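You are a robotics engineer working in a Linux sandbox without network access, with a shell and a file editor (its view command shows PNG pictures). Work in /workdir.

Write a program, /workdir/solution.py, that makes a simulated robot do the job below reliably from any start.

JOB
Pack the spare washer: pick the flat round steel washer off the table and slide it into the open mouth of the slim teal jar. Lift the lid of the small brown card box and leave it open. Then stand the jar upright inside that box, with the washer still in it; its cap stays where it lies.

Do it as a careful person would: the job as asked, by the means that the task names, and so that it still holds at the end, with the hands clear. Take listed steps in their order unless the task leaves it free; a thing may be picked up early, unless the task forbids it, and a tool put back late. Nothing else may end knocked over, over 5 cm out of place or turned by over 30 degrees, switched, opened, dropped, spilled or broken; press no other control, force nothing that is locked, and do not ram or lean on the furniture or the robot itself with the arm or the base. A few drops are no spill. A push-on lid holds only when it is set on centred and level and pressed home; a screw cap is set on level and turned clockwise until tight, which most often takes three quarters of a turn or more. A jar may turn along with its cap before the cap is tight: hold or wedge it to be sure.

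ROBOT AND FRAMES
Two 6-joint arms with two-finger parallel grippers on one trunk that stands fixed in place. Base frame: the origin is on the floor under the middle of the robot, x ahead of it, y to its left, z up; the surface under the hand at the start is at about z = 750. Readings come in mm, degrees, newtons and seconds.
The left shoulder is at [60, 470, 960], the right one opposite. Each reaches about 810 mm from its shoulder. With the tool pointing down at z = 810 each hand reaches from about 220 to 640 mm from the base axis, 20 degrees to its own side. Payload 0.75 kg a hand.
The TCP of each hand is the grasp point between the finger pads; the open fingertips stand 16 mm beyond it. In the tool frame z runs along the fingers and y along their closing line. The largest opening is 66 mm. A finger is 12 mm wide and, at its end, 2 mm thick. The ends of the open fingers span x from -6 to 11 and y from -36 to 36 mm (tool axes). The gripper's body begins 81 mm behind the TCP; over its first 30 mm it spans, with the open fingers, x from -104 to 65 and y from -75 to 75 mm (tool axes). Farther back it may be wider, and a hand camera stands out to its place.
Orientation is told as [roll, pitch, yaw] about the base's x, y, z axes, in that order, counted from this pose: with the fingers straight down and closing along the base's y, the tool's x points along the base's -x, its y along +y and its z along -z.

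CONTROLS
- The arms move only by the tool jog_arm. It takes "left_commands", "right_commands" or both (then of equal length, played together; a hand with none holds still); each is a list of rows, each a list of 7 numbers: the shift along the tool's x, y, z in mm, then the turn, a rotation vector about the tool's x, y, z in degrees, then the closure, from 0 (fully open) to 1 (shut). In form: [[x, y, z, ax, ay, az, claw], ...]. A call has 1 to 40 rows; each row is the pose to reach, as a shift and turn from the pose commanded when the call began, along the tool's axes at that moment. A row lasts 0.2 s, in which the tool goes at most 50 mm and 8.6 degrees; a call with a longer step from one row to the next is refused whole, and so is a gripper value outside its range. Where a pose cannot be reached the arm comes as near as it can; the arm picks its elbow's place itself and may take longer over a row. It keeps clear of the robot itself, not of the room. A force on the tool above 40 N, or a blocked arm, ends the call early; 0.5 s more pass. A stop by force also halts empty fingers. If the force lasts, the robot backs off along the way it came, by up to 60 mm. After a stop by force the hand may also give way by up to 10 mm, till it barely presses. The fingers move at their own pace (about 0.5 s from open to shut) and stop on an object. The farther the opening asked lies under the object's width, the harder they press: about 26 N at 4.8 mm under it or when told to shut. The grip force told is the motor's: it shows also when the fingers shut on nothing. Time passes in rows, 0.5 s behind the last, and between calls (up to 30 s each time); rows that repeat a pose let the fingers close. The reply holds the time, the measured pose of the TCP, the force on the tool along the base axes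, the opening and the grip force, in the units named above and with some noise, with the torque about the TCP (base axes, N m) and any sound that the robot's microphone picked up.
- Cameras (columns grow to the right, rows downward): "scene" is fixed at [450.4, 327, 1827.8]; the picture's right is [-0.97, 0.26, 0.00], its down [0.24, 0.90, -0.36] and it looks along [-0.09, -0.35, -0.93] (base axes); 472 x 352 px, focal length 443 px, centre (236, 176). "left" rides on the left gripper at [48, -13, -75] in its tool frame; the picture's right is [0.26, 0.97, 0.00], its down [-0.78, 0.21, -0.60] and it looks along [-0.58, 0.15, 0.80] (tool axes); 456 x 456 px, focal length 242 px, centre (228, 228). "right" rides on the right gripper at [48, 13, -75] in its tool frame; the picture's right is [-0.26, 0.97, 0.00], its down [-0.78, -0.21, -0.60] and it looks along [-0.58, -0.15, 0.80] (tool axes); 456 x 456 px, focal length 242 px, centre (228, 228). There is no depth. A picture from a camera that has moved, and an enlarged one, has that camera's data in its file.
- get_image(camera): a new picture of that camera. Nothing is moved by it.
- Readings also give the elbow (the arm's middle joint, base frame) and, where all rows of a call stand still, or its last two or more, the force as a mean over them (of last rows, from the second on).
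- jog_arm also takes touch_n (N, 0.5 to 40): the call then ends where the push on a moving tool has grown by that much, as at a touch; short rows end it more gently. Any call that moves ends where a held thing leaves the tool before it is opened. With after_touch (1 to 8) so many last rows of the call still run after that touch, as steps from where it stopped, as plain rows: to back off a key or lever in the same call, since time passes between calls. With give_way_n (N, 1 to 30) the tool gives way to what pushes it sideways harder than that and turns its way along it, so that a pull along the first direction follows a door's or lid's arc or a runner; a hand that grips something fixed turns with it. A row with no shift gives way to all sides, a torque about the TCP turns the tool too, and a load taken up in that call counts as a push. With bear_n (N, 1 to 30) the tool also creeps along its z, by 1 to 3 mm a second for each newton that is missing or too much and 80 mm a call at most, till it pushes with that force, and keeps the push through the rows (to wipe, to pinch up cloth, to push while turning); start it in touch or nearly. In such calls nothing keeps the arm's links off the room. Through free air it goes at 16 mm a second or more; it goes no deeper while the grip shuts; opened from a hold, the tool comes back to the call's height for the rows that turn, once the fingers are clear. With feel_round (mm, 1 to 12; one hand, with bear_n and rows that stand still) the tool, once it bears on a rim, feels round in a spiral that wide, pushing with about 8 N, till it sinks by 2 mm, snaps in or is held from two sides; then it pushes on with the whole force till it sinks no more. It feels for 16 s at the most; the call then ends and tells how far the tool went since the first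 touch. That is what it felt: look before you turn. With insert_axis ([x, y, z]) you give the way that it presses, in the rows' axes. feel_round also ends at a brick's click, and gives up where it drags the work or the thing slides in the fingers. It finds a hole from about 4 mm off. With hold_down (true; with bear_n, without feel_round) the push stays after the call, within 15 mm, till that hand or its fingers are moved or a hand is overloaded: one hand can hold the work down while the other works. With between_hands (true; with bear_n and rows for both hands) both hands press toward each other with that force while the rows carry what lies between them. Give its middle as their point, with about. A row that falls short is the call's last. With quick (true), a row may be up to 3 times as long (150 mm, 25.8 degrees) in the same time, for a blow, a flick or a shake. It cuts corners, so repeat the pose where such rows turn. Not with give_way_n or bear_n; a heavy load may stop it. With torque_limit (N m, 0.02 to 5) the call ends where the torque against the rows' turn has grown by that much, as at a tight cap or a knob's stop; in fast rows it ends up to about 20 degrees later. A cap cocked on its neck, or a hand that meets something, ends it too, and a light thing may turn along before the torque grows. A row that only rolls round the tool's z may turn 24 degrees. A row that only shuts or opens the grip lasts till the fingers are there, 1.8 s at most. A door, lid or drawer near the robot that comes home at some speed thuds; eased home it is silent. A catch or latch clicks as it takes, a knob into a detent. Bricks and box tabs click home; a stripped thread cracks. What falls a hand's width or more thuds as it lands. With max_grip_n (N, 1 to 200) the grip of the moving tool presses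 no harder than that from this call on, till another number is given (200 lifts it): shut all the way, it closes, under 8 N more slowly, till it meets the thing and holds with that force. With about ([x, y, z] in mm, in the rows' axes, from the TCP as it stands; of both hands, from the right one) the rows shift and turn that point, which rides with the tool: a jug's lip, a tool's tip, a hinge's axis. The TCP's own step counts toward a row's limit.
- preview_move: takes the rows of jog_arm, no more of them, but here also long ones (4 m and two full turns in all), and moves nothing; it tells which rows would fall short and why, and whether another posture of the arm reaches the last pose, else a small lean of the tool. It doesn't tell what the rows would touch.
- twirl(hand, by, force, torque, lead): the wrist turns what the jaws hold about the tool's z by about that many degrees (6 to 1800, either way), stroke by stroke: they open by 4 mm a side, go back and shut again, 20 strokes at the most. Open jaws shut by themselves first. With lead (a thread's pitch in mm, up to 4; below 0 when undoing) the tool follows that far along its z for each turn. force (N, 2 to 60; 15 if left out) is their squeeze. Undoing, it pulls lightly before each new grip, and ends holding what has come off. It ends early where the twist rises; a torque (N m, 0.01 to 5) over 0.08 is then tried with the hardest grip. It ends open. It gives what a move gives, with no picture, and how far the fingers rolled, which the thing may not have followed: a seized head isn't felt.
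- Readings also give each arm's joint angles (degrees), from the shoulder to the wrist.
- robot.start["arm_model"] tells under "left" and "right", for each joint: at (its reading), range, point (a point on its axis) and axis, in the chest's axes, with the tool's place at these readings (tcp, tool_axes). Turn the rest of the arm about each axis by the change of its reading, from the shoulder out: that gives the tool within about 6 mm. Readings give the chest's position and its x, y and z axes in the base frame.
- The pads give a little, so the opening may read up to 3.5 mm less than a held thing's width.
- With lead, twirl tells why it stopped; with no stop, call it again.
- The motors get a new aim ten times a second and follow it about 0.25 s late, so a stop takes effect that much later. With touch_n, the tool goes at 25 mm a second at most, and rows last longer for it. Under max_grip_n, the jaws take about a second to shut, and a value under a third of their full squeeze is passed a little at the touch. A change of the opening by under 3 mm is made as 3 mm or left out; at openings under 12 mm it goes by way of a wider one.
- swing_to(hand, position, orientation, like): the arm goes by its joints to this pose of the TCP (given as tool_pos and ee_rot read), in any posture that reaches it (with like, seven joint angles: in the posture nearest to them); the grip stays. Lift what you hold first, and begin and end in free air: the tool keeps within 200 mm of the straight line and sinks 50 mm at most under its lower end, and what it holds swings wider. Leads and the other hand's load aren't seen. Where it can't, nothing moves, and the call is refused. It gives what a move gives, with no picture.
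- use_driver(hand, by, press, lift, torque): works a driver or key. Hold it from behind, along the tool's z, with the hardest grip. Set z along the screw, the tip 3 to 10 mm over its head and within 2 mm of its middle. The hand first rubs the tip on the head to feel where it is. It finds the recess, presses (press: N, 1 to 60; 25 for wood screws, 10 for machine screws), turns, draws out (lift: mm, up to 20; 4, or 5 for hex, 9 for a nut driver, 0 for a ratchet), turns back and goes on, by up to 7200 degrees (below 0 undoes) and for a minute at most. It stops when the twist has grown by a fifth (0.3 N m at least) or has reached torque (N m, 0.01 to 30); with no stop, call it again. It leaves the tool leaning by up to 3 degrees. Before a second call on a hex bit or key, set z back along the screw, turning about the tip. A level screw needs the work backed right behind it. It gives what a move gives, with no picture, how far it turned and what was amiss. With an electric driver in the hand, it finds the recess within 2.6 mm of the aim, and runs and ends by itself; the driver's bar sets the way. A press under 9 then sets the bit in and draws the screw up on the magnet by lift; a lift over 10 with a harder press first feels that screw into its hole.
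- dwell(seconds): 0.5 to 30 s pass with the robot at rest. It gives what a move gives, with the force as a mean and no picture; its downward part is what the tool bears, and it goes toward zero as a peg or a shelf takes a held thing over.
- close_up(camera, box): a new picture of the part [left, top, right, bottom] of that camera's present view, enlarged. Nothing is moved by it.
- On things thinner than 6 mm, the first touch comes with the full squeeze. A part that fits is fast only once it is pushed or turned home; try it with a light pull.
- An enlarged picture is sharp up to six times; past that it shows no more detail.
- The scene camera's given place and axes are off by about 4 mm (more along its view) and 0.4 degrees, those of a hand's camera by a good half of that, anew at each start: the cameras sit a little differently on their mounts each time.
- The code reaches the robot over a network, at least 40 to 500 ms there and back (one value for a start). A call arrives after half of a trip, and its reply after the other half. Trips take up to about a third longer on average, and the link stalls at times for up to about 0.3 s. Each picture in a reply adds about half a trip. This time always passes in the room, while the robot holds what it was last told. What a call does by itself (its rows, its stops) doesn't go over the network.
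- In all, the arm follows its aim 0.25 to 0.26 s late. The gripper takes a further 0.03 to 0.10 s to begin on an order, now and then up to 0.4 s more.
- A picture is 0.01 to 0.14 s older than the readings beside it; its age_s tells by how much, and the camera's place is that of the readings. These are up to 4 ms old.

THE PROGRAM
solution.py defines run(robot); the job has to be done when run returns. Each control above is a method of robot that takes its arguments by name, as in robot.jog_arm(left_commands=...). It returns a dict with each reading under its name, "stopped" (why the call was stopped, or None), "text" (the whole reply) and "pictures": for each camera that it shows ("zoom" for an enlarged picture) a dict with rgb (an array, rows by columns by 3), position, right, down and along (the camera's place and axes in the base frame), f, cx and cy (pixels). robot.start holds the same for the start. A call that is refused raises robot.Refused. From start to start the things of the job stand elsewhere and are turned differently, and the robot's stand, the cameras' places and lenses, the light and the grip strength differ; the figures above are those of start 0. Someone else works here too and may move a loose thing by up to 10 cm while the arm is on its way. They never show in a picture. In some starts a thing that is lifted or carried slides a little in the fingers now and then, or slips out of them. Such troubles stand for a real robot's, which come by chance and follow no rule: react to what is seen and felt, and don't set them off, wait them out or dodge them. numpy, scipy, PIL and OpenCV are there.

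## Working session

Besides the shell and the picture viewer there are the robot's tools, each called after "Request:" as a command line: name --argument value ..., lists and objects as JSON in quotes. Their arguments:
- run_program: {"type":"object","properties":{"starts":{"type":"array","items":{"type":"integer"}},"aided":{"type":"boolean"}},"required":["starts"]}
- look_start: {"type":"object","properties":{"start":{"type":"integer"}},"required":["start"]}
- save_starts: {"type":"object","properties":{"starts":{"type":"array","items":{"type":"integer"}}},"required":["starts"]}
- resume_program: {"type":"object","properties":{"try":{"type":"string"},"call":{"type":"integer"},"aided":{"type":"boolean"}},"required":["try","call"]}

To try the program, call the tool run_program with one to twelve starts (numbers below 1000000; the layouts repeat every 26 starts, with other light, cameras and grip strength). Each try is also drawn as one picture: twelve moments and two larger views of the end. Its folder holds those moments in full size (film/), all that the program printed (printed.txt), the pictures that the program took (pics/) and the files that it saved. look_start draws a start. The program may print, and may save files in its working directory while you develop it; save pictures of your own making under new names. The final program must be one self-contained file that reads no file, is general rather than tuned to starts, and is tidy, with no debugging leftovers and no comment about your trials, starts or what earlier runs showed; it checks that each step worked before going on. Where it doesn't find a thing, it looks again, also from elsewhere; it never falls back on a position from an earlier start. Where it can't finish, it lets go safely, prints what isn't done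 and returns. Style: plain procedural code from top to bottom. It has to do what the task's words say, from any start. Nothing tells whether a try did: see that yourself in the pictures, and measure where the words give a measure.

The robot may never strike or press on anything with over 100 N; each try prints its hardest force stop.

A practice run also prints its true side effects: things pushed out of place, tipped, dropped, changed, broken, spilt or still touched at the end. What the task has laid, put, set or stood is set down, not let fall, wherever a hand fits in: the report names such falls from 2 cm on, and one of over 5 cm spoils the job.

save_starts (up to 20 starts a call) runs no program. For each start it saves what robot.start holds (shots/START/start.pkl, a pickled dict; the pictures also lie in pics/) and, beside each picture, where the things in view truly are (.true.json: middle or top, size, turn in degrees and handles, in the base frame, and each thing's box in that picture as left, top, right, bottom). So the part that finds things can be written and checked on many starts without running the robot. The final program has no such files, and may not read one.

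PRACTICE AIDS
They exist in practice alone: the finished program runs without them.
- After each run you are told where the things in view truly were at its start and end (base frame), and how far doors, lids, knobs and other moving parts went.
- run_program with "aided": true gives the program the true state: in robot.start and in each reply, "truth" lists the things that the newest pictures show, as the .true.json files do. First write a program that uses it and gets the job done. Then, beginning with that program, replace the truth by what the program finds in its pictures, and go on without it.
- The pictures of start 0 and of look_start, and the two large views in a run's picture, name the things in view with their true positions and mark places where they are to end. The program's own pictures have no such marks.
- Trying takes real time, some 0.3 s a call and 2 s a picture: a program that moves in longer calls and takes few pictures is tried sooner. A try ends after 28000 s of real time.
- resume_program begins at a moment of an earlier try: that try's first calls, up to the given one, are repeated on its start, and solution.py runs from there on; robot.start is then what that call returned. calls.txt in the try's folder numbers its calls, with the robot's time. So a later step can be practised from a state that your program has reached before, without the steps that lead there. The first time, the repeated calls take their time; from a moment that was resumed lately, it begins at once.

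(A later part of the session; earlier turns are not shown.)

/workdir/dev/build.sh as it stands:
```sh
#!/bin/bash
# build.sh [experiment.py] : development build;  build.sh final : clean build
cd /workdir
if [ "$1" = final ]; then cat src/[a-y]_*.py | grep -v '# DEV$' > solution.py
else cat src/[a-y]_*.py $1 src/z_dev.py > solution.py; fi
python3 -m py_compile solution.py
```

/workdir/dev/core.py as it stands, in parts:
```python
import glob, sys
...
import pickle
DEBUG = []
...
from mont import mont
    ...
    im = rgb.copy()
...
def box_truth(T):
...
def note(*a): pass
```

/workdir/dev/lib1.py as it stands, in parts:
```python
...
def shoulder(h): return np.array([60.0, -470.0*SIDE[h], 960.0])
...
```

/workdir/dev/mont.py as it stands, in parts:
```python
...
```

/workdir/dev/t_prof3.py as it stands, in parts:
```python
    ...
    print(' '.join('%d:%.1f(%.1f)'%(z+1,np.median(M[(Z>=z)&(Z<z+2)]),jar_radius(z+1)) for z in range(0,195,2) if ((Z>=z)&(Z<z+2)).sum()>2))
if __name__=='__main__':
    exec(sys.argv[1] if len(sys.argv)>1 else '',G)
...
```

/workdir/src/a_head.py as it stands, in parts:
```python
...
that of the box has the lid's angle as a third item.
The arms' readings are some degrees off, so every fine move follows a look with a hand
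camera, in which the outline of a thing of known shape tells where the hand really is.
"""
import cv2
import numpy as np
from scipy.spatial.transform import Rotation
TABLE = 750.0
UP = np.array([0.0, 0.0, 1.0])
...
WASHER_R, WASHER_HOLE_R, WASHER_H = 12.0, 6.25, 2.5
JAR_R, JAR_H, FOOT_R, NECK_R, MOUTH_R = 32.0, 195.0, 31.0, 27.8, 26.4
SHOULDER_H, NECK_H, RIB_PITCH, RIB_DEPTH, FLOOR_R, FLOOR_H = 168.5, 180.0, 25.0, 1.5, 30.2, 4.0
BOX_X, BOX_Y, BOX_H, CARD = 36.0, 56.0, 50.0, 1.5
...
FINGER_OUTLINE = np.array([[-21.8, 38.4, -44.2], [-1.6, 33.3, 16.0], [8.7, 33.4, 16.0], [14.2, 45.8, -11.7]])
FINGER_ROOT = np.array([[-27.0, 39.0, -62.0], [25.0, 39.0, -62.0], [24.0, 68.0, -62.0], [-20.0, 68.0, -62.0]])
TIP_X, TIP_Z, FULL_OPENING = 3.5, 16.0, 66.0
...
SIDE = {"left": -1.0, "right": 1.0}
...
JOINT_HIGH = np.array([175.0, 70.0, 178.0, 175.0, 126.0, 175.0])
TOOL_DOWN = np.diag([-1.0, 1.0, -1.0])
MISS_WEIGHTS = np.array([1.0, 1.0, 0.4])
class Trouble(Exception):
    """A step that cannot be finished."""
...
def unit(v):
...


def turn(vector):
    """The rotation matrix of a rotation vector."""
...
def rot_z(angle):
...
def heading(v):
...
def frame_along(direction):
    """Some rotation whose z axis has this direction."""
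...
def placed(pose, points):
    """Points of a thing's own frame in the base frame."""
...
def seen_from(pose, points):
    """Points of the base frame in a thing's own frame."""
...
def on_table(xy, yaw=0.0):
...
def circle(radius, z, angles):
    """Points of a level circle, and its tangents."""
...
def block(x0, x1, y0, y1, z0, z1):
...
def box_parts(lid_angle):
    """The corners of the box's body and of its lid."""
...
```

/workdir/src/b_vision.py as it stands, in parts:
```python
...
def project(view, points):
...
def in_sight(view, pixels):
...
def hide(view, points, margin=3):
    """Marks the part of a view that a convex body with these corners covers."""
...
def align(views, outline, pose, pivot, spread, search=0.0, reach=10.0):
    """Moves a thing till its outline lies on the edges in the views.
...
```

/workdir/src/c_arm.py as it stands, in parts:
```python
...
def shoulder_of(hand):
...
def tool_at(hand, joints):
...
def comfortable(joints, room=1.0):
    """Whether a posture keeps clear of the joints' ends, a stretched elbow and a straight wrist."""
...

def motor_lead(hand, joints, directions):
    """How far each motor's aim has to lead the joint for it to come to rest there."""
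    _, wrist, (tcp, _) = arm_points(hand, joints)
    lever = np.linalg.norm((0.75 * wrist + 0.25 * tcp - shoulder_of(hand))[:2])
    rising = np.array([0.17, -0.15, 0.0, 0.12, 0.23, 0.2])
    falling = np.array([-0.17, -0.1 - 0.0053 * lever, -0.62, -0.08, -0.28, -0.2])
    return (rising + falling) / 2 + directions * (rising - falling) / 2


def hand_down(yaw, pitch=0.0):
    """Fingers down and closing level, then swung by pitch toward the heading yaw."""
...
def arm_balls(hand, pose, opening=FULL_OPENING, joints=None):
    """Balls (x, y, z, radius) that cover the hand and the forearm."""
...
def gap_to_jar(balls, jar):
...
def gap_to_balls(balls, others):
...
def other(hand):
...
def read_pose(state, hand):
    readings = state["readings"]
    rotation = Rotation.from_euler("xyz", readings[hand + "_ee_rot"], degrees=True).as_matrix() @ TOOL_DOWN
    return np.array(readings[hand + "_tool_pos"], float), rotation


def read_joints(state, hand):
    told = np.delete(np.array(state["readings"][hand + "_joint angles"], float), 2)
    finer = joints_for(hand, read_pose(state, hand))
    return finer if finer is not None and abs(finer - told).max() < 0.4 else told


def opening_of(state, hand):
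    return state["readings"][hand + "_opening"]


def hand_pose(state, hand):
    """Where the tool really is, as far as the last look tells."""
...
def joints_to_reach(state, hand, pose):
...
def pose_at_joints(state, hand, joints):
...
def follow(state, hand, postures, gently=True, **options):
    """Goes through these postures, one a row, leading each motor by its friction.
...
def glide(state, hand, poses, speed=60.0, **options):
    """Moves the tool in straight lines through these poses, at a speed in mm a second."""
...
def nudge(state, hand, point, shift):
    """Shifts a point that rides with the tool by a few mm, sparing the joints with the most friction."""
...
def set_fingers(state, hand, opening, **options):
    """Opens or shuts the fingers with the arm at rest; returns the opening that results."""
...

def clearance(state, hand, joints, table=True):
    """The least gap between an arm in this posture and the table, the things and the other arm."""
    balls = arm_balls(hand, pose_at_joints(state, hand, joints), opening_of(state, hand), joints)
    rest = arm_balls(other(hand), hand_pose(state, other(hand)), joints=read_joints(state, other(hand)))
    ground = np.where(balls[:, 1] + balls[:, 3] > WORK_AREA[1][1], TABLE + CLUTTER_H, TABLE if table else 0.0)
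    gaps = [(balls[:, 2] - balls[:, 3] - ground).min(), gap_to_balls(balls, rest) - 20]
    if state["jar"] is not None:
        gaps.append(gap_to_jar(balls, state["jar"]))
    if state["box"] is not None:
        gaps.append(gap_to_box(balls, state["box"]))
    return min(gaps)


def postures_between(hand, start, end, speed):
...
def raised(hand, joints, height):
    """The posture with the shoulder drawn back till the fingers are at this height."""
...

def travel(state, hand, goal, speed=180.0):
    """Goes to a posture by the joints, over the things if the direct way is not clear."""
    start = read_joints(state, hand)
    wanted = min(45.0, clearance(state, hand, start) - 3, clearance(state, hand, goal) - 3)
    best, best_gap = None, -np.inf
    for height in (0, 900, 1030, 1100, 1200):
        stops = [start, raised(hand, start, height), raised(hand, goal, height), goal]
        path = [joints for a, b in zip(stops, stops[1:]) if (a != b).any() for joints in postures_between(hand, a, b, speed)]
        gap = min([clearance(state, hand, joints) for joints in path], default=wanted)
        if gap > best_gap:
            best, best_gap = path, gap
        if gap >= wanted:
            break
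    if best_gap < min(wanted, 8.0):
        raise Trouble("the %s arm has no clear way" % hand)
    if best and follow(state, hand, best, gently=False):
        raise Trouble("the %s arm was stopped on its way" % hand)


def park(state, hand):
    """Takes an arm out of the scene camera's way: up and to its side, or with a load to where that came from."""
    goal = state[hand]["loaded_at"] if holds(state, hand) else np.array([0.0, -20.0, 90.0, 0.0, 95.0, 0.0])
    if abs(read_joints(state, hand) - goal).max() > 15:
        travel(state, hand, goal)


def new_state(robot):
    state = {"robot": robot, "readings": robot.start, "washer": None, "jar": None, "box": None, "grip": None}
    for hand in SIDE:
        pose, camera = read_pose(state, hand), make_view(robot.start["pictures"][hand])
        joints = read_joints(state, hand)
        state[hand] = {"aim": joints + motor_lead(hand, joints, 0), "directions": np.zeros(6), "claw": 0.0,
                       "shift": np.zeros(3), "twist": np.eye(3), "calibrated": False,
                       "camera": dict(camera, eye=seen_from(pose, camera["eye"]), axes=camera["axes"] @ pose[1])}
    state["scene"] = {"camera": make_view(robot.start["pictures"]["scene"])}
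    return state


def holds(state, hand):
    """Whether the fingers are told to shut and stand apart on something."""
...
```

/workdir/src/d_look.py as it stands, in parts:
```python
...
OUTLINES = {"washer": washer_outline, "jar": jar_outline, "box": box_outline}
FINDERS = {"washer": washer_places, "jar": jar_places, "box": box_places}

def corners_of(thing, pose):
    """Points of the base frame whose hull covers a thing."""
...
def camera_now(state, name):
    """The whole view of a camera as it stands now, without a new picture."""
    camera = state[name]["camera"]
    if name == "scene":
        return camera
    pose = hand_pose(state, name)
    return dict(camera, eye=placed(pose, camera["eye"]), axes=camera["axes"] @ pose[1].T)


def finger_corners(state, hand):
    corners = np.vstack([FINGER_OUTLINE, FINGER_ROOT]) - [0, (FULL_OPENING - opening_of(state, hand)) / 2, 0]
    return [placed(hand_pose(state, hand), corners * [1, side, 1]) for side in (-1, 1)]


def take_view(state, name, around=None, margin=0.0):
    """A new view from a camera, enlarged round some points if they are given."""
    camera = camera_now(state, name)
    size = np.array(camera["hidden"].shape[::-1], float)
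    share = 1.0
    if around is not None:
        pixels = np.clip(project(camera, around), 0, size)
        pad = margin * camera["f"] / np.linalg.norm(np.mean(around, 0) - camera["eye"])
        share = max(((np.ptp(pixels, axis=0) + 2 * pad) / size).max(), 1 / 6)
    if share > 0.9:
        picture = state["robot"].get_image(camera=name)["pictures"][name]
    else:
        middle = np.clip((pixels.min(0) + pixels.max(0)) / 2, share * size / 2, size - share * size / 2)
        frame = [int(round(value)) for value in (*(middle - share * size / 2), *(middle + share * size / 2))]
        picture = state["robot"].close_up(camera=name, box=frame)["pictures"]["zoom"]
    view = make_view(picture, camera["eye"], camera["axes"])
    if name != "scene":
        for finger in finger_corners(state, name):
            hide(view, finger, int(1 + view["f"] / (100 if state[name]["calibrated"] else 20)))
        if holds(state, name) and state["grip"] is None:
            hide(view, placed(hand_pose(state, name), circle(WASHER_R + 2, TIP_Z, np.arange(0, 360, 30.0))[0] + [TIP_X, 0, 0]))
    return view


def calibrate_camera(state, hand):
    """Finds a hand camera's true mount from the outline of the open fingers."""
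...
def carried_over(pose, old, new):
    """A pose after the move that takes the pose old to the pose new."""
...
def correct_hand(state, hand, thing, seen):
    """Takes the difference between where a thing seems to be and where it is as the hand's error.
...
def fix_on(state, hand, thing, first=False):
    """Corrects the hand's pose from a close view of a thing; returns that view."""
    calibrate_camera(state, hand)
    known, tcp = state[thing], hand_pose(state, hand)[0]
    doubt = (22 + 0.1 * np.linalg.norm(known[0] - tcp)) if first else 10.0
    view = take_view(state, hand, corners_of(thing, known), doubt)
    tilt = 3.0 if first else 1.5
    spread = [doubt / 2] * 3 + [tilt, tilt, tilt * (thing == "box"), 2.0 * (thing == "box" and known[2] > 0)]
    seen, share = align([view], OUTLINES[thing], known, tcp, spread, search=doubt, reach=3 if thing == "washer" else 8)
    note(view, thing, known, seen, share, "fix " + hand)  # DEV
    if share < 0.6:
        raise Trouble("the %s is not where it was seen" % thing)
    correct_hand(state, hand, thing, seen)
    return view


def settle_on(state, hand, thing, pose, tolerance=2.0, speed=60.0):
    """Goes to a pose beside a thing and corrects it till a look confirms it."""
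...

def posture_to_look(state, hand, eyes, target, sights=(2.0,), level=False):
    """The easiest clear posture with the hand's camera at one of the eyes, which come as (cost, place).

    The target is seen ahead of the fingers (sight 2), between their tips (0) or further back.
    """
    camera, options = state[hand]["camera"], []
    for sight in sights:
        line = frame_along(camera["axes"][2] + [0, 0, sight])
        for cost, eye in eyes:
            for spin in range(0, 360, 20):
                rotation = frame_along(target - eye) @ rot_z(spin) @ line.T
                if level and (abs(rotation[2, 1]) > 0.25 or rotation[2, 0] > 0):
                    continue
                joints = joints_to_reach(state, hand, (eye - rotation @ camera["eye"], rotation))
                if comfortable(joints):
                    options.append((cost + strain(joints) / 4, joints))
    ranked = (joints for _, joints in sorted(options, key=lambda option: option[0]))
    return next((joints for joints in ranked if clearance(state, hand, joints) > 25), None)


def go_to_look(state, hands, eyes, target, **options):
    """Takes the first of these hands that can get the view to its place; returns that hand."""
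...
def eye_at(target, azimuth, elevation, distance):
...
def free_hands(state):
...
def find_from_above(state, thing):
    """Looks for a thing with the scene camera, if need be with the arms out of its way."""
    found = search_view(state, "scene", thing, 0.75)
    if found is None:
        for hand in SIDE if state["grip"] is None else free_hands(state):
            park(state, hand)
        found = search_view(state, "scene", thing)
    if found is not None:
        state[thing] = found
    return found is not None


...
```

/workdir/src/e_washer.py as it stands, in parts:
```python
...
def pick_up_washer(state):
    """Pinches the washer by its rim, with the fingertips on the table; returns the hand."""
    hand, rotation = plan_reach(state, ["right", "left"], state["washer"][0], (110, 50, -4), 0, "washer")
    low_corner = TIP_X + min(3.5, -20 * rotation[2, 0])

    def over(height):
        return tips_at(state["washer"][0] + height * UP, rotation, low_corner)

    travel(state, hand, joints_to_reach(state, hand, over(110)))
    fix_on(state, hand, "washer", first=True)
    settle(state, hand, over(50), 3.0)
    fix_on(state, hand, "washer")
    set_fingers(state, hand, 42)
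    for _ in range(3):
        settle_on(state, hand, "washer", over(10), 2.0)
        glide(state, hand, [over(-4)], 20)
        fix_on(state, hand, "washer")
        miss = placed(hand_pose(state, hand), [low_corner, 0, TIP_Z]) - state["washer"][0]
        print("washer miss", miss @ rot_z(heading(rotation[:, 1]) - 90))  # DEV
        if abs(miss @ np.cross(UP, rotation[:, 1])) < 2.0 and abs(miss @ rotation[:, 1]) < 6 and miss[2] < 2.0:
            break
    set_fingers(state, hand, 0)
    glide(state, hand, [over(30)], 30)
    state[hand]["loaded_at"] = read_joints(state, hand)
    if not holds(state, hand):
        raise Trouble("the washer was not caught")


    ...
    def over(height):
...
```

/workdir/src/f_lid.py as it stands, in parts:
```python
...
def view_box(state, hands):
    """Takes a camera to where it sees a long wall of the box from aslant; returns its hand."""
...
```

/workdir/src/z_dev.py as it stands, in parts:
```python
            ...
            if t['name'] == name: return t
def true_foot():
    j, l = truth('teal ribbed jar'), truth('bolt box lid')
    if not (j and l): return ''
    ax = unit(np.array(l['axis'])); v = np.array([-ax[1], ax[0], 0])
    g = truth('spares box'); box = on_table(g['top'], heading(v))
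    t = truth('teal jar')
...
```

```bash
cd /workdir && cp -r src src_bak1 && python3 - <<'EOF'
def sub(p, a, b):
    s=open(p).read(); assert s.count(a)==1,(p,a,s.count(a)); open(p,'w').write(s.replace(a,b))
sub('src/a_head.py','= 168.5, 180.0, 25.0, 1.5, 30.2, 4.0','= 165.8, 179.4, 24.4, 1.35, 30.2, 4.0')
sub('src/c_arm.py','''    ground = np.where(''','''    rest = np.vstack([rest, *state[other(hand)]["reserved"]])
    ground = np.where(''')
sub('src/c_arm.py','''"box": None, "grip": None}''','''"box": None, "held": None,
             "attempt": 0}''')
sub('src/c_arm.py','''"calibrated": False,
''','''"calibrated": False, "reserved": [],
''')
sub('src/d_look.py','''state["grip"] is None:
            hide''','''state["held"] is None:
            hide''')
sub('src/d_look.py','''for hand in SIDE if state["grip"] is None else free_hands(state):''','for hand in SIDE:')
sub('src/d_look.py','''    if share < 0.6:
        raise Trouble("the %s is not where it was seen" % thing)''','''    if share < LEAST_SHARE[thing]:
        raise Trouble("the %s is not where it was seen" % thing)''')
sub('src/d_look.py','''FINDERS = {''','''LEAST_SHARE = {"washer": 0.6, "jar": 0.5, "box": 0.6}
FINDERS = {''')
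sub('src/d_look.py','''    camera, options = state[hand]["camera"], []
    for sight in sights:
        line = frame_along(camera["axes"][2] + [0, 0, sight])
        for cost, eye in eyes:
''','''    camera, options = state[hand]["camera"], []
    dice = np.random.default_rng(state["attempt"])
    eyes = [(cost + 8 * state["attempt"] * dice.random(), eye) for cost, eye in eyes]
    for sight in sights:
        line = frame_along(camera["axes"][2] + [0, 0, sight])
        for cost, eye in eyes:
''')
sub('src/d_look.py','''or further back.
''','''or further back.
    The more attempts have failed, the less the costs count, so that the next look is from elsewhere.
''')
sub('src/e_washer.py','''    set_fingers(state, hand, 0)
    glide(state, hand, [over(30)], 30)
    state[hand]["loaded_at"] = read_joints(state, hand)
    if not holds(state, hand):
        raise Trouble("the washer was not caught")
''','''    shut_on(state, hand, 2 * WASHER_R, "washer")
    state[hand]["loaded_at"] = joints_to_reach(state, hand, over(30))
    glide(state, hand, [over(30)], 30)
    if not holds(state, hand):
        raise Trouble("the washer slipped out of the fingers")


def lay_washer_back(state, hand):
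    travel(state, hand, state[hand]["loaded_at"], 120)
    position, rotation = hand_pose(state, hand)
    glide(state, hand, [(position - 30 * UP, rotation)], 20)
    set_fingers(state, hand, 42)
''')
sub('src/c_arm.py','''def clearance(''','''def shut_on(state, hand, width, thing):
    """Shuts the fingers and checks that they hold something of this width."""
    opening = set_fingers(state, hand, 0)
    print("shut on", thing, opening)  # DEV
    if abs(opening - width) > 6:
        set_fingers(state, hand, width + 18)
        raise Trouble("the fingers did not catch the %s" % thing)


def clearance(''')
EOF
cat > src/g_jar.py <<'EOF'


# ---------------------------------------------------------------- the jar
# While the jar is held, state["held"] has the hand, the grip (the jar's pose in the tool frame)
# and the way of its foot from where it stood to above the box.  The other hand watches.

CARRY_HEIGHT, OVER_RIM, OVER_NUTS = 25.0, BOX_H + 20, 32.0


def jar_in_hand(state):
    pose, grip = hand_pose(state, state["held"]["hand"]), state["held"]["grip"]
    return placed(pose, grip[0]), pose[1] @ grip[1]


def foot_in_box(state):
    return seen_from(state["box"], jar_in_hand(state)[0])


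def grip_for(pitch):
    """The jar's pose in the tool frame when the fingers lie on both sides of its neck."""
    rotation = hand_down(0, pitch).T
    return np.array([2.5, 0, 8]) - (JAR_H - 5) * rotation[:, 2], rotation


def holding_pose(hand, grip, foot):
    """The tool's pose that holds the jar upright over a point, pointing away from the shoulder."""
    axis = grip[1][:, 2]
    ahead = unit(np.cross([0, 1, 0], axis))
    rotation = rot_z(heading(foot - shoulder_of(hand))) @ np.array([ahead, np.cross(axis, ahead), axis])
    return foot - rotation @ grip[0], rotation


def gap_beside_box(box, feet):
    """The level gap between a jar on each of these feet and the box with its open lid."""
    local = seen_from(box, feet)[:, :2]
    return np.min([np.linalg.norm(np.maximum(abs(local - [middle, 0]) - [half, BOX_Y], 0), axis=1) - JAR_R
                   for middle, half in ((0, BOX_X), (-BOX_X - 32, 24))], 0)


def ways_to_box(state):
    """Ways for the jar's foot, shortest first: low to beside the box, clear of the lid, then up and over it."""
    box, start = state["box"], state["jar"][0]
    options = []
    for azimuth in range(-90, 91, 15):
        beside = eye_at(box[0], heading(box[1][:, 0]) + azimuth, 0, 125) + 15 * box[1][:, 0]
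        for detour in [(start + beside) / 2] + [eye_at(box[0], angle, 0, 175) for angle in range(0, 360, 30)]:
            low = np.vstack([np.linspace(start, detour, 7), np.linspace(detour, beside, 7)[1:]])
            gaps = gap_beside_box(box, low)
            if gaps.min() > min(25, gaps[0] - 1):
                length = np.linalg.norm(np.diff(low, axis=0), axis=1).sum()
                high = [beside + OVER_RIM * UP, placed(box, [6, 0, OVER_RIM])]
                options.append((length + abs(azimuth) / 4, np.vstack([low + CARRY_HEIGHT * UP, high])))
    return [way for _, way in sorted(options, key=lambda option: option[0])]


def plan_carry(state):
    """The hand, the grip and the way with which the jar can be both taken and stood in the box."""
    ways = ways_to_box(state)

    def reaches(feet):
        return all(comfortable(joints_to_reach(state, hand, holding_pose(hand, grip, foot)), room) for foot in feet)

    for room in (1.5, 1.0, 0.4):
        for hand in SIDE:
            for pitch in sorted(range(10, 76, 5), key=lambda pitch: abs(pitch - 34)):
                grip = grip_for(pitch)
                if reaches([state["jar"][0], state["box"][0], state["box"][0] + (OVER_RIM + 10) * UP]):
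                    for way in ways:
                        if reaches(way[::-1]):
                            print("grip", hand, pitch, room)  # DEV
                            return {"hand": hand, "grip": grip, "way": way}
    raise Trouble("no hand can take the jar to the box")


def pick_up_jar(state):
    held = plan_carry(state)
    hand = held["hand"]

    def back(distance, higher=0.0):
        position, rotation = holding_pose(hand, held["grip"], state["jar"][0])
        return position - distance * rotation[:, 2] + higher * UP, rotation

    park(state, other(hand))
    travel(state, hand, joints_to_reach(state, hand, back(100, 10)))
    fix_on(state, hand, "jar", first=True)
    settle_on(state, hand, "jar", back(45, 5), 2.5)
    settle_on(state, hand, "jar", back(0), 1.8, 30)
    if np.linalg.norm((state["jar"][0] - held["way"][0])[:2]) > 15:
        raise Trouble("the jar has been moved")
    shut_on(state, hand, 2 * NECK_R, "jar")
    pose = hand_pose(state, hand)
    state["held"] = dict(held, grip=(seen_from(pose, state["jar"][0]) * [1, 0, 1], pose[1].T))


def carry(state, feet, speed):
    """Carries the upright jar over these points."""
    hand, grip = state["held"]["hand"], state["held"]["grip"]
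    stopped = glide(state, hand, [holding_pose(hand, grip, foot) for foot in feet], speed)
    state["jar"] = jar_in_hand(state)
    if not holds(state, hand):
        raise Trouble("the jar slipped out of the fingers")
    if stopped:
        raise Trouble("the jar has met something")


def watching_postures(state, hand):
    """Two postures in which a free hand sees the box: from aside, and as much along its long walls as can be."""
    box, middle = state["box"], state["box"][0] + 60 * UP

    def best(cost_of):
        eyes = []
        for azimuth in range(-140, 141, 10):
            for elevation in (25, 40):
                for distance in (280, 340, 410, 480):
                    eye = eye_at(middle, heading(box[1][:, 0]) + azimuth, elevation, distance)
                    hidden = gap_to_jar(np.column_stack([np.linspace(eye, middle, 20), np.full(20, 10)]), state["jar"]) < 0
                    eyes.append((cost_of(azimuth, hidden) + distance / 10 - elevation / 5, eye))
        joints = posture_to_look(state, hand, eyes, middle, level=True)
        if joints is None:
            raise Trouble("no camera can get a view of the box")
        return joints

    along = best(lambda azimuth, hidden: 0.5 * abs(abs(azimuth) - 85))
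    facing = heading(seen_from(box, placed(pose_at_joints(state, hand, along), state[hand]["camera"]["eye"])))
    aside = best(lambda azimuth, hidden: 20 * hidden - 60 * min(abs(np.sin(np.radians(azimuth - facing))), 0.75))
    return aside, along


def walls_facing(box, eye):
    """The corners of those walls and of the lid that show an eye their outer side."""
    x, y, z = seen_from(box, eye)
    walls = [block(*np.sign([x, x]) * BOX_X, -BOX_Y, BOX_Y, 0, BOX_H)] * int(abs(x) > BOX_X)
    walls += [block(-BOX_X, BOX_X, *np.sign([y, y]) * BOX_Y, 0, BOX_H)] * int(abs(y) > BOX_Y)
    if heading([x + BOX_X, z - BOX_H]) % 360 > box[2]:
        walls.append(box_parts(box[2])[1])
    return [placed(box, wall) for wall in walls]


def sight_jar(state, hand, first=False):
    """One view of box and jar from a hand; returns the eye, the jar's foot and its top in the box's frame."""
    box, jar, tcp = state["box"], state["jar"], hand_pose(state, hand)[0]
    doubt = 22 + 0.1 * np.linalg.norm(box[0] - tcp) if first else 10.0
    view = take_view(state, hand, np.vstack([corners_of("box", box), corners_of("jar", jar)]), doubt)
    tilt = 3.0 if first else 1.0
    box_view = dict(view, hidden=view["hidden"] | (cv2.dilate(view["maps"][..., 2], np.ones((7, 7))) > 0.25))
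    seen_box, share = align([box_view], box_outline, box, tcp, [doubt / 2] * 3 + [tilt, tilt, 2 * tilt, 2], doubt, 8)
    note(box_view, "box", box, seen_box, share, "watch")  # DEV
    if share < LEAST_SHARE["box"]:
        raise Trouble("the box is not where it was seen")
    for wall in walls_facing(seen_box, view["eye"]):
        hide(view, wall)
    guess = carried_over(jar, box, seen_box)
    seen_jar, share = align([view], jar_outline, guess, placed(guess, [0, 0, JAR_H]),
                            [doubt / 2] * 3 + [1.5 * tilt, 1.5 * tilt, 0], doubt, 8)
    note(view, "jar", guess, seen_jar, share, "watch")  # DEV
    if share < LEAST_SHARE["jar"]:
        raise Trouble("the jar is not where it should be")
    correct_hand(state, hand, "box", seen_box)
    return seen_from(seen_box, [view["eye"], *placed(seen_jar, [[0, 0, 0], [0, 0, JAR_H]])])


def depth_factors(other_sight, sight):
    """What the distances of the jar's ends in a sight are to be multiplied by to agree with another sight."""
    factors = []
    for end in (1, 2):
        lines = np.stack([other_sight[end] - other_sight[0], sight[0] - sight[end]], 1)
        shares = np.linalg.solve(lines.T @ lines + 5000 * np.eye(2), lines.T @ (sight[end] - other_sight[end]))
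        factors.append([1 + shares[1]])
    return np.array(factors)


def correct_grip(state, sight, factors=1.0):
    """Takes the jar's pose in the fingers from a sight."""
    foot, top = placed(state["box"], sight[0] + (sight[1:] - sight[0]) * factors)
    pose = hand_pose(state, state["held"]["hand"])
    state["jar"] = foot, turn(np.degrees(np.cross(UP, unit(top - foot))))
    state["held"]["grip"] = seen_from(pose, foot), pose[1].T @ state["jar"][1]
    print("   foot", foot_in_box(state), "tilt", (state["box"][1].T @ state["jar"][1][:, 2])[:2] * 57.3, "eye", sight[0], true_foot())  # DEV


def carry_over_box(state):
    """Carries the jar to above the box and sights it from two sides; returns the second side's depth factors."""
    hand, grip, way = (state["held"][key] for key in ("hand", "grip", "way"))
    carry(state, way[:-2], 60)
    for foot in (*way[-2:], state["box"][0]):
        pose = holding_pose(hand, grip, foot)
        state[hand]["reserved"] += [arm_balls(hand, pose, joints=joints_to_reach(state, hand, pose)),
                                    [[*(foot + z * UP), JAR_R] for z in range(20, int(JAR_H), 30)]]
    aside, along = watching_postures(state, other(hand))
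    travel(state, other(hand), aside)
    correct_grip(state, sight_jar(state, other(hand), first=True))
    carry(state, way[-2:], 50)
    sight = sight_jar(state, other(hand))
    correct_grip(state, sight)
    travel(state, other(hand), along, 120)
    sight_jar(state, other(hand), first=True)
    second = sight_jar(state, other(hand))
    factors = depth_factors(sight, second)
    print("factors", factors.ravel().tolist())  # DEV
    correct_grip(state, second, factors)
    return factors


def enter_box(state, factors):
    """Lowers the jar's foot between the box's long walls; where it lands on the rim, tries again a little aside."""
    hand = state["held"]["hand"]

    def look():
        correct_grip(state, sight_jar(state, other(hand)), factors)

    def go_to(x, z):
        carry(state, [placed(state["box"], [x, np.clip(foot_in_box(state)[1], -6, 6), z])], 20)

    for x in (0, 0, 2.5, -2.5, 5, -5):
        for z in (BOX_H + 13, BOX_H + 8, BOX_H + 4):
            go_to(x, z)
            look()
        for _ in range(4):
            miss = x - foot_in_box(state)[0]
            if abs(miss) < 1.0:
                break
            nudge(state, hand, state["held"]["grip"][0], 0.8 * miss * state["box"][1][:, 0])
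            print("   nudge", miss, x - foot_in_box(state)[0])  # DEV
        go_to(x, BOX_H - 8)
        look()
        if foot_in_box(state)[2] < BOX_H - 4:
            return
        go_to(foot_in_box(state)[0], OVER_RIM)
    raise Trouble("the jar does not go into the box")


def set_jar_down(state):
    """Stands the jar where it is if its foot is in the box, else back where it came from, and lets go."""
    hand, way = state["held"]["hand"], state["held"]["way"]
    foot, within = jar_in_hand(state)[0], foot_in_box(state)
    inside = abs(within[0]) < BOX_X and abs(within[1]) < BOX_Y and within[2] < BOX_H - 4
    if not inside:
        nearest = np.argmin(np.linalg.norm(way - foot, axis=1))
        carry(state, [np.append(foot[:2], way[nearest][2]), *way[nearest::-1]], 50)
    place = jar_in_hand(state)[0][:2]
    for _ in range(20):
        height = jar_in_hand(state)[0][2]
        carry(state, [np.append(place, height - 4)], 15)
        print("   down", height - jar_in_hand(state)[0][2], foot_in_box(state), true_foot())  # DEV
        if jar_in_hand(state)[0][2] > height - 1.8 and height < TABLE + (OVER_NUTS if inside else 12):
            break
    state["held"] = None
    set_fingers(state, hand, FULL_OPENING)
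    position, rotation = hand_pose(state, hand)
    glide(state, hand, [(position - back * rotation[:, 2] + up * UP, rotation) for back, up in ((20, 20), (75, 30))], 40)


def check_jar_in_box(state, hand):
    _, foot, top = sight_jar(state, hand, first=True)
    print("end", foot, top, state["box"][2], true_foot())  # DEV
    if abs(foot[0]) > 12 or abs(foot[1]) > BOX_Y - JAR_R + 10 or foot[2] > OVER_NUTS or unit(top - foot)[2] < 0.99:
        raise Trouble("the jar does not stand in the box")


def stand_jar_in_box(state):
    find(state, "jar")
    if np.linalg.norm(state["jar"][0] - state["box"][0]) < BOX_Y - 10:
        watcher = min(SIDE, key=lambda hand: np.linalg.norm(state["box"][0] - shoulder_of(hand)))
        travel(state, watcher, watching_postures(state, watcher)[state["attempt"] % 2])
    else:
        find(state, "box")
        pick_up_jar(state)
        watcher = other(state["held"]["hand"])
        enter_box(state, carry_over_box(state))
        set_jar_down(state)
    check_jar_in_box(state, watcher)
EOF
cat > src/h_run.py <<'EOF'


# ---------------------------------------------------------------- the job

def back_off(state):
    """Sets a held jar down and takes the empty hands up and out of the way, so that a step can begin."""
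    if state["held"] is not None and holds(state, state["held"]["hand"]):
        set_jar_down(state)
    if state["held"] is not None:
        state["jar"], state["held"] = on_table(jar_in_hand(state)[0]), None
    for hand in free_hands(state):
        state[hand]["reserved"] = []
        joints = read_joints(state, hand)
        higher = raised(hand, joints, min(tool_at(hand, joints)[0][2] + 70, TABLE + JAR_H + 90))
        if higher[1] < joints[1]:
            follow(state, hand, postures_between(hand, joints, higher, 70))
        if state[hand]["claw"]:
            set_fingers(state, hand, FULL_OPENING)
    for hand in free_hands(state):
        park(state, hand)


def hands_clear(state):
    """Leaves both hands empty and away from the things."""
    for hand in SIDE:
        if holds(state, hand) and state["held"] is None:
            lay_washer_back(state, hand)
    back_off(state)


def accomplish(state, step):
    """Tries a step till its own check passes, six times at the most; tells whether it did."""
    for attempt in range(6):
        state["attempt"] = attempt
        try:
            back_off(state)
            step(state)
            return True
        except (Trouble, state["robot"].Refused) as trouble:
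            print("Trouble:", trouble)
    return False


def run(robot):
    state = new_state(robot)
    for hand in SIDE:
        calibrate_camera(state, hand)
    undone = [(put_washer_in_jar, "putting the washer into the jar"), (open_lid, "opening the box's lid"),
              (stand_jar_in_box, "standing the jar in the box")]
    while undone and accomplish(state, undone[0][0]):
        undone.pop(0)
    if not accomplish(state, hands_clear):
        undone.append((hands_clear, "taking the hands clear"))
    print("Not done: " + "; ".join(words for _, words in undone) if undone else "The job is done.")
EOF
cat > dev/dry.py <<'EOF'
"""Kinematic dry run: perfect arms, vision replaced by truth; checks the planning over layouts."""
from core import *
import core, json, time, io, contextlib
G=core.__dict__
G['true_foot']=lambda:''
def load(n):
    start=pickle.load(open(f'/workdir/shots/{n}/start.pkl','rb'))
    T={}
    for f in glob.glob(f'/workdir/shots/{n}/pics/*.true.json'):
        for t in json.load(open(f))['things']: T[t['name']]=t
    return start,T
class Fake:
    class Refused(Exception): pass
    def __init__(s,start,world): s.start=start; s.world=world; s.r={k:v for k,v in start.items() if k!='pictures'}; s.rows=0; s.min=(999,None)
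def run_rows(state,hand,aims,**o):
    rb=state['robot']; arm=state[hand]; arm['aim']=aims[-1]; rb.rows+=len(aims)
    j=aims[-1]
    for _ in range(3): j=aims[-1]-motor_lead(hand,j,arm['directions'])
    if all((a==aims[0]).all() for a in aims) and len(aims)==5: j=read_joints(state,hand)
    def put(j):
        p,R=tool_at(hand,j)
        rb.r[hand+'_tool_pos']=p; rb.r[hand+'_ee_rot']=Rotation.from_matrix(R@TOOL_DOWN).as_euler('xyz',degrees=True); rb.r[hand+'_joint angles']=np.insert(j,2,0)
    old=read_joints(state,hand); state['readings']=rb.r; put(j)
    if state['held'] and state['held']['hand']==hand:
        f=foot_in_box(state)
        if f[2]<(21 if abs(f[:2]).max()<30 else -1): put(old)
    z=tool_at(hand,j)[0][2]
    rb.r[hand+'_opening']=(1-arm['claw'])*66 if arm['claw']<1 else (rb.r[hand+'_opening'] if rb.r[hand+'_opening'] in(24,55) else 24 if z<800 else 55)
    if state['held']:
        a,b=(arm_balls(h,hand_pose(state,h),joints=read_joints(state,h)) for h in SIDE)
        rb.min=min(rb.min,(gap_to_balls(a,b),'arms'))
def find(state,thing): 
    if thing!='box' or state['box'] is None: state[thing]=state['robot'].world[thing]
    return True
def sight_jar(state,hand,first=False):
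    s=seen_from(state['box'],[camera_now(state,hand)['eye'],*placed(state['jar'],[[0,0,0],[0,0,195]])])
    state['robot'].world.setdefault('eyes',[]).append((round(heading(s[0])),round(np.linalg.norm(s[0]))))
    return s
def washer_in_jar(state):
    mouth = state["jar"][0] + JAR_H * UP
    go_to_look(state, ["right", "left"], [(0, mouth + 145 * UP)], mouth, sights=(2.0, 0.0, -0.5)); return True
def measure_lid(state,hand): state['box']=(*state['box'][:2],120.)
G.update(run_rows=run_rows,find=find,find_from_above=find,fix_on=lambda *a,**k:None,calibrate_camera=lambda *a:None,sight_jar=sight_jar,washer_in_jar=washer_in_jar,measure_lid=measure_lid,find_front=lambda s:view_box(s,['left','right']))
def dry(n,move=None,seed=0):
    start,T=load(n)
    w={'washer':on_table(T['washer']['centre']),'jar':on_table(T['teal ribbed jar']['centre']),'box':box_truth(T)}
    rng=np.random.default_rng(seed*100+n)
    if move:
        while True:
            d=rot_z(rng.uniform(0,360))@[rng.uniform(50,100),0,0]
            if all(np.linalg.norm(w[move][0]+d-w[k][0])>(130 if 'box' in (k,move) else 80) for k in w if k!=move): break
        w[move]=(w[move][0]+d,*w[move][1:])
    rb=Fake(start,w); out=io.StringIO(); t=time.time()
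    with contextlib.redirect_stdout(out): run(rb)
    L=[l for l in out.getvalue().split('\n') if l.startswith(('reach','hook','grip','Trouble','Not done'))]
    import re
    L=[re.sub(r'np.float64\([^)]*\), ','',l) for l in L]
    e=w.get('eyes',[0,0,0])
    print(n,move or '',w[move][0][:2] if move else '',' | '.join(dict.fromkeys(L)),e[0],e[2:3],'gap %.0f'%rb.min[0],'%ds'%(rb.rows*.2),'cpu %.0f'%(time.time()-t),flush=True)
if __name__=='__main__':
    for n in eval(sys.argv[1]): dry(n,*sys.argv[2:3],*map(int,sys.argv[3:]))
EOF
cd dev; export OMP_NUM_THREADS=1 OPENBLAS_NUM_THREADS=1; (python3 dry.py 'range(13)' > d0.txt 2>&1 & python3 dry.py 'range(13,26)' > d1.txt 2>&1; wait); cat d0.txt d1.txt
```

```text
0   reach right 0 0 0 1.0 | reach right 0 45 0 1.0 | hook ('left', [0, 42, 24, -1]) 1.0 | grip left 40 1.0 (50, 310) [(70, 310)] gap 66 121s cpu 1
1   reach right 0 5 0 1.0 | reach right 0 35 0 1.0 | hook ('left', [0, 42, 0, -1]) 1.0 | grip left 35 1.5 (20, 508) [(70, 439)] gap 90 115s cpu 1
2   reach right 0 0 0 1.0 | reach right 0 45 0 1.0 | hook ('left', [0, 30, 0, -1]) 1.0 | grip left 35 1.5 (-30, 369) [(-80, 439)] gap 65 113s cpu 1
3   reach right 0 0 0 1.0 | reach right 0 50 0 1.0 | hook ('left', [0, 42, 0, -1]) 1.0 | grip left 35 1.5 (60, 439) [(40, 369)] gap 128 103s cpu 1
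4   reach right 0 0 -60 1.0 | reach right 0 20 0 1.0 | hook ('left', [-75, 36, 0, -1]) 1.0 | grip left 35 1.5 (-30, 369) [(-80, 521)] gap 80 96s cpu 1
5   reach right 0 0 0 1.0 | reach right 0 35 0 1.0 | hook ('left', [0, 30, 0, -1]) 1.0 | grip left 35 1.5 (-30, 451) [(-80, 521)] gap 74 110s cpu 1
6   reach right 0 0 0 1.0 | reach right 0 30 0 1.0 | hook ('left', [0, 42, 0, 1]) 1.0 | grip left 35 1.5 (140, 310) [(110, 451)] gap 95 99s cpu 1
7   reach right 0 0 0 1.0 | reach right 0 45 0 1.0 | hook ('left', [0, 42, 0, 1]) 1.0 | grip left 35 1.5 (140, 310) [(130, 310)] gap 74 103s cpu 1
8   reach right 0 0 0 1.0 | reach right 0 20 0 1.0 | hook ('left', [75, 42, 0, 1]) 1.0 | grip left 35 1.5 | Trouble: the right arm has no clear way (-140, 451) [(-110, 451)] gap 73 186s cpu 2
9   reach right 0 0 0 1.0 | reach right 0 50 0 1.0 | hook ('left', [0, 30, 0, 1]) 1.0 | grip left 35 1.5 (130, 439) [(110, 439)] gap 136 107s cpu 1
10   reach right 0 0 0 1.0 | reach right 0 20 0 1.0 | hook ('left', [-20, 42, 0, 1]) 1.0 | grip left 35 1.5 (120, 310) [(90, 451)] gap 115 105s cpu 1
11   reach right 0 0 0 1.0 | reach right 0 55 0 1.0 | hook ('left', [0, 30, 0, 1]) 1.0 | grip left 35 1.5 (-140, 369) [(-110, 369)] gap 64 106s cpu 1
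12   reach right 0 0 0 1.0 | reach right 0 20 0 1.0 | hook ('left', [60, 42, 0, 1]) 1.0 | grip left 40 1.5 (140, 369) [(140, 369)] gap 88 113s cpu 1
13   reach right 0 0 0 1.0 | reach right 0 55 0 1.0 | hook ('left', [0, 42, 0, 1]) 1.0 | grip left 35 1.5 (140, 310) [(110, 310)] gap 82 99s cpu 1
14   reach right -40 30 0 1.0 | reach right 0 20 0 1.0 | hook ('left', [90, 36, 0, -1]) 0.4 | grip left 35 1.5 | Trouble: the right arm has no clear way (-30, 369) [(-90, 521)] gap 77 165s cpu 4
15   reach right 0 0 0 1.0 | reach right 0 20 0 1.0 | hook ('left', [0, 42, 0, -1]) 1.0 | grip left 35 1.5 (-10, 521) [(40, 369)] gap 57 120s cpu 1
16   reach right 0 0 0 1.0 | reach right 0 20 0 1.0 | hook ('left', [0, 42, 0, -1]) 1.0 | grip left 35 1.5 (10, 439) [(60, 439)] gap 73 109s cpu 1
17   reach right 0 0 0 1.0 | reach right 0 25 0 1.0 | hook ('left', [20, 42, 24, 1]) 1.0 | grip left 40 1.5 (120, 439) [(100, 439)] gap 124 106s cpu 1
18   reach right 0 0 0 1.0 | reach right 0 25 0 1.0 | hook ('left', [0, 48, 0, 1]) 1.0 | grip left 45 1.5 (120, 369) [(90, 439)] gap 84 106s cpu 1
19   reach right 0 0 0 1.0 | reach right 0 20 0 1.0 | hook ('left', [-60, 36, 0, 1]) 1.0 | grip left 35 1.5 (40, 381) [(80, 322)] gap 53 99s cpu 1
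20   reach right 0 10 0 1.0 | reach right 0 40 0 1.0 | hook ('left', [-20, 42, 24, 1]) 1.0 | grip left 35 1.5 (130, 369) [(90, 451)] gap 135 111s cpu 1
21   reach right 0 0 0 1.0 | reach right 0 20 0 1.0 | hook ('left', [0, 42, 0, 1]) 1.0 | grip left 35 1.5 (140, 381) [(130, 381)] gap 68 94s cpu 1
22   reach right 0 0 0 1.0 | reach right 0 20 0 1.0 | hook ('left', [0, 24, 0, -1]) 1.0 | grip left 35 1.5 (120, 322) [(80, 322)] gap 64 109s cpu 1
23   reach right 0 0 0 1.0 | reach right 0 20 0 1.0 | hook ('left', [0, 42, 0, 1]) 1.0 | grip left 35 1.5 | Trouble: the right arm has no clear way (0, 521) [(0, 521)] gap 26 328s cpu 4
24   reach right 0 0 0 1.0 | reach right 0 25 0 1.0 | hook ('left', [0, 36, 0, 1]) 1.0 | grip left 35 1.5 (50, 508) [(90, 369)] gap 108 121s cpu 1
25   reach right 0 0 0 1.0 | reach right 0 40 0 1.0 | hook ('left', [0, 42, 0, -1]) 1.0 | grip left 35 1.5 | Trouble: the right arm has no clear way (10, 369) [(30, 521)] gap 66 156s cpu 2
```

```bash
cd /workdir && cat > dev/sub.py <<'EOF'
def sub(p, a, b):
    p='/workdir/src/'+p
    s=open(p).read(); assert s.count(a)==1,(p,a,s.count(a)); open(p,'w').write(s.replace(a,b))
EOF
cd dev && python3 - <<'EOF'
from sub import sub
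sub('a_head.py','TOOL_DOWN = ','PARKED = np.array([0.0, -20.0, 90.0, 0.0, 95.0, 0.0])\nTOOL_DOWN = ')
sub('c_arm.py','else np.array([0.0, -20.0, 90.0, 0.0, 95.0, 0.0])','else PARKED')
sub('c_arm.py','''    for height in (0, 900, 1030, 1100, 1200):
        stops = [start, raised(hand, start, height), raised(hand, goal, height), goal]
''','''    for via, height in product(([], [PARKED]), (0, 900, 1030, 1100, 1200)):
        stops = [start, raised(hand, start, height), *via, raised(hand, goal, height), goal]
''')
sub('c_arm.py','over the things if the direct way is not clear','over or round the things if the direct way is not clear')
sub('a_head.py','import cv2\n','from itertools import product\n\nimport cv2\n')
sub('d_look.py','sights=(2.0,), level=False):','sights=(2.0,), shown=None):')
sub('d_look.py','''or further back.
''','''or further back.
    The points in shown have to be in the picture and clear of the fingers.
''')
sub('d_look.py','''                if level and (abs(rotation[2, 1]) > 0.25 or rotation[2, 0] > 0):
                    continue
                joints = joints_to_reach(state, hand, (eye - rotation @ camera["eye"], rotation))
''','''                pose = eye - rotation @ camera["eye"], rotation
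                if shown is not None and not in_sight(camera, project(camera, seen_from(pose, shown))).all():
                    continue
                joints = joints_to_reach(state, hand, pose)
''')
sub('d_look.py','''    camera, options = state[hand]["camera"], []
''','''    camera, options = dict(state[hand]["camera"], hidden=state[hand]["camera"]["hidden"].copy()), []
    for finger in finger_corners(FULL_OPENING):
        hide(camera, finger, 6)
''')
sub('d_look.py','''def finger_corners(state, hand):
    corners = np.vstack([FINGER_OUTLINE, FINGER_ROOT]) - [0, (FULL_OPENING - opening_of(state, hand)) / 2, 0]
    return [placed(hand_pose(state, hand), corners * [1, side, 1]) for side in (-1, 1)]
''','''def finger_corners(opening):
    corners = np.vstack([FINGER_OUTLINE, FINGER_ROOT]) - [0, (FULL_OPENING - opening) / 2, 0]
    return [corners * [1, side, 1] for side in (-1, 1)]
''')
sub('d_look.py','''        for finger in finger_corners(state, name):
            hide(view, finger, int(1 + view["f"] / (100 if state[name]["calibrated"] else 20)))
        if holds(state, name) and state["held"] is None:
            hide(view, placed(hand_pose(state, name), circle(''','''        pose = hand_pose(state, name)
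        for finger in finger_corners(opening_of(state, name)):
            hide(view, placed(pose, finger), int(1 + view["f"] / (100 if state[name]["calibrated"] else 20)))
        if holds(state, name):
            hide(view, placed(pose, circle(''')
sub('g_jar.py','''    box, middle = state["box"], state["box"][0] + 60 * UP
''','''    box, middle = state["box"], state["box"][0] + 90 * UP
    shown = np.vstack([corners_of("box", box), corners_of("jar", (middle - 30 * UP, box[1]))[::3]])
''')
sub('g_jar.py','''        for azimuth in range(-140, 141, 10):
            for elevation in (25, 40):
                for distance in (280, 340, 410, 480):
                    eye = eye_at(middle, heading(box[1][:, 0]) + azimuth, elevation, distance)
                    hidden = gap_to_jar(np.column_stack([np.linspace(eye, middle, 20), np.full(20, 10)]), state["jar"]) < 0
                    eyes.append((cost_of(azimuth, hidden) + distance / 10 - elevation / 5, eye))
        joints = posture_to_look(state, hand, eyes, middle, level=True)
''','''        for azimuth, elevation, distance in product(range(-170, 171, 10), (18, 33), (280, 350, 430, 520, 620)):
            eye = eye_at(middle, heading(box[1][:, 0]) + azimuth, elevation, distance)
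            hidden = gap_to_jar(np.column_stack([np.linspace(eye, middle, 20), np.full(20, 10)]), state["jar"]) < 0
            if np.linalg.norm(eye - shoulder_of(hand)) < 750:
                eyes.append((cost_of(azimuth, hidden) + distance / 20 - elevation / 5, eye))
        joints = posture_to_look(state, hand, eyes, middle, sights=(2.0, 0.6), shown=shown)
''')
sub('g_jar.py','0.5 * abs(abs(azimuth) - 85))','0.7 * abs(abs(azimuth) - 85))')
sub('g_jar.py','20 * hidden - 60 * min(','15 * hidden - 90 * min(')
EOF
cat > dry2.sh <<'EOF'
cd /workdir/dev; export OMP_NUM_THREADS=1 OPENBLAS_NUM_THREADS=1; (python3 dry.py 'range(13)' $@ > d0.txt 2>&1 & python3 dry.py 'range(13,26)' $@ > d1.txt 2>&1; wait); cat d0.txt d1.txt
EOF
bash dry2.sh | sed 's/reach.*| grip/grip/'
```

```text
0   grip left 40 1.0 (20, 466) [(70, 406)] gap 69 126s cpu 1
1   grip left 35 1.5 (20, 466) [(70, 387)] gap 79 118s cpu 1
2   grip left 35 1.5 (-30, 387) [(-80, 574)] gap 88 110s cpu 1
3   grip left 35 1.5 (10, 466) [(60, 387)] gap 70 114s cpu 1
4   grip left 35 1.5 (-30, 406) [(-80, 485)] gap 66 95s cpu 2
5   grip left 35 1.5 (-30, 406) [(-80, 485)] gap 60 112s cpu 1
6   grip left 35 1.5 (150, 319) [(100, 485)] gap 114 106s cpu 1
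7   grip left 35 1.5 (160, 406) [(110, 485)] gap 108 104s cpu 1
8   grip left 35 1.5 (-140, 406) [(-90, 485)] gap 46 111s cpu 2
9   grip left 35 1.5 (150, 466) [(100, 466)] gap 205 108s cpu 1
10   grip left 35 1.5 (140, 406) [(90, 406)] gap 92 115s cpu 1
11   grip left 35 1.5 (-160, 485) [(-110, 485)] gap 111 106s cpu 1
12   grip left 40 1.5 (-170, 387) [(140, 387)] gap 117 114s cpu 1
13   grip left 35 1.5 (140, 406) [(90, 485)] gap 140 99s cpu 1
14   grip left 35 1.5 (-130, 485) [(-80, 485)] gap 72 114s cpu 3
15   grip left 35 1.5 (-10, 485) [(60, 406)] gap 53 130s cpu 2
16   grip left 35 1.5 (20, 574) [(70, 466)] gap 129 105s cpu 1
17   grip left 40 1.5 (140, 485) [(100, 387)] gap 136 114s cpu 1
18   grip left 45 1.5 (140, 485) [(90, 485)] gap 152 107s cpu 1
19   grip left 35 1.5 (40, 406) [(90, 338)] gap 77 100s cpu 2
20   grip left 35 1.5 (140, 338) [(90, 406)] gap 85 123s cpu 1
21   grip left 35 1.5 (150, 338) [(100, 485)] gap 54 99s cpu 2
22   grip left 35 1.5 | Trouble: the right arm has no clear way (50, 485) [(90, 406)] gap 93 171s cpu 5
23   grip left 35 1.5 (0, 485) [(60, 406)] gap 65 126s cpu 2
24   grip left 35 1.5 (120, 466) [(80, 485)] gap 159 112s cpu 1
25   grip left 35 1.5 (30, 485) [(80, 406)] gap 77 113s cpu 1
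```

```bash
cd /workdir/dev && python3 - <<'EOF'
from sub import sub
s=open('/workdir/src/c_arm.py').read()
a=s.index('def travel('); b=s.index('def park(')
s=s[:a]+'''def way_to(state, hand, goal, speed=180.0):
    """Postures that lead to a goal, over or round the things if the direct way is not clear; None if none is."""
    start = read_joints(state, hand)
    wanted = min(45.0, clearance(state, hand, start) - 3, clearance(state, hand, goal) - 3)
    best, best_gap = None, min(wanted, 8.0) - 1e-3
    for via, height in product(([], [PARKED]), (0, 900, 1030, 1100, 1200)):
        stops = [start, raised(hand, start, height), *via, raised(hand, goal, height), goal]
        path = [joints for a, b in zip(stops, stops[1:]) if (a != b).any() for joints in postures_between(hand, a, b, speed)]
        gap = min([clearance(state, hand, joints) for joints in path], default=wanted)
        if gap > best_gap:
            best, best_gap = path, gap
        if gap >= wanted:
            break
    return best


def travel(state, hand, goal, speed=180.0):
    """Goes to a posture by the joints."""
    path = way_to(state, hand, goal, speed)
    if path is None:
        raise Trouble("the %s arm has no clear way" % hand)
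    if path and follow(state, hand, path, gently=False):
        raise Trouble("the %s arm was stopped on its way" % hand)


'''+s[b:]
open('/workdir/src/c_arm.py','w').write(s)
sub('d_look.py','''    return next((joints for joints in ranked if clearance(state, hand, joints) > 25), None)''','''    clear = (joints for joints in ranked if clearance(state, hand, joints) > 30)
    return next((joints for joints in islice(clear, 30) if way_to(state, hand, joints) is not None), None)''')
sub('a_head.py','import product','import islice, product')
EOF
bash dry2.sh | sed 's/reach.*| grip/grip/' | grep -E 'Trouble|^22|Not'; for m in washer jar box; do bash dry2.sh $m 1 | grep -E 'Trouble|Not|Error'; done
```

```text
22   grip left 35 1.5 (50, 485) [(90, 338)] gap 93 108s cpu 2
13 jar [480.4 221.6] reach right 0 0 0 1.0 | Trouble: no hand can reach the jar | Not done: putting the washer into the jar; opening the box's lid; standing the jar in the box 0 [0] gap 999 25s cpu 0
18 jar [618.8 -90.9] reach right 0 0 0 1.0 | reach right 0 40 0 1.0 | hook ('left', [0, 48, 0, 1]) 1.0 | Trouble: no hand can take the jar to the box | Not done: standing the jar in the box 0 [0] gap 999 62s cpu 0
0 box [702.9  87. ] reach right 0 0 0 1.0 | reach right 0 45 0 1.0 | Trouble: no hand can reach under the lid | Not done: opening the box's lid; standing the jar in the box 0 [0] gap 999 99s cpu 6
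4 box [518.8  93.1] reach right 0 0 -60 1.0 | reach right 0 20 0 1.0 | Trouble: no hand can reach under the lid | hook ('right', [-60, 48, 0, -1]) 1.0 | grip left 35 1.5 (-30, 406) [(-80, 485)] gap 78 139s cpu 6
14 box [444.3  88.7] reach right -40 30 0 1.0 | reach right 0 20 0 1.0 | Trouble: no hand can reach under the lid | Not done: opening the box's lid; standing the jar in the box 0 [0] gap 999 82s cpu 8
18 box [734.1 189.2] reach right 0 0 0 1.0 | reach right 0 25 0 1.0 | Trouble: no hand can reach under the lid | Not done: opening the box's lid; standing the jar in the box 0 [0] gap 999 80s cpu 3
20 box [635.4  69. ] reach right 0 10 0 1.0 | reach right 0 40 0 1.0 | Trouble: no hand can reach under the lid | Not done: opening the box's lid; standing the jar in the box 0 [0] gap 999 87s cpu 6
```

```bash
cd /workdir && dev/build.sh
```

```text
(no output)
```

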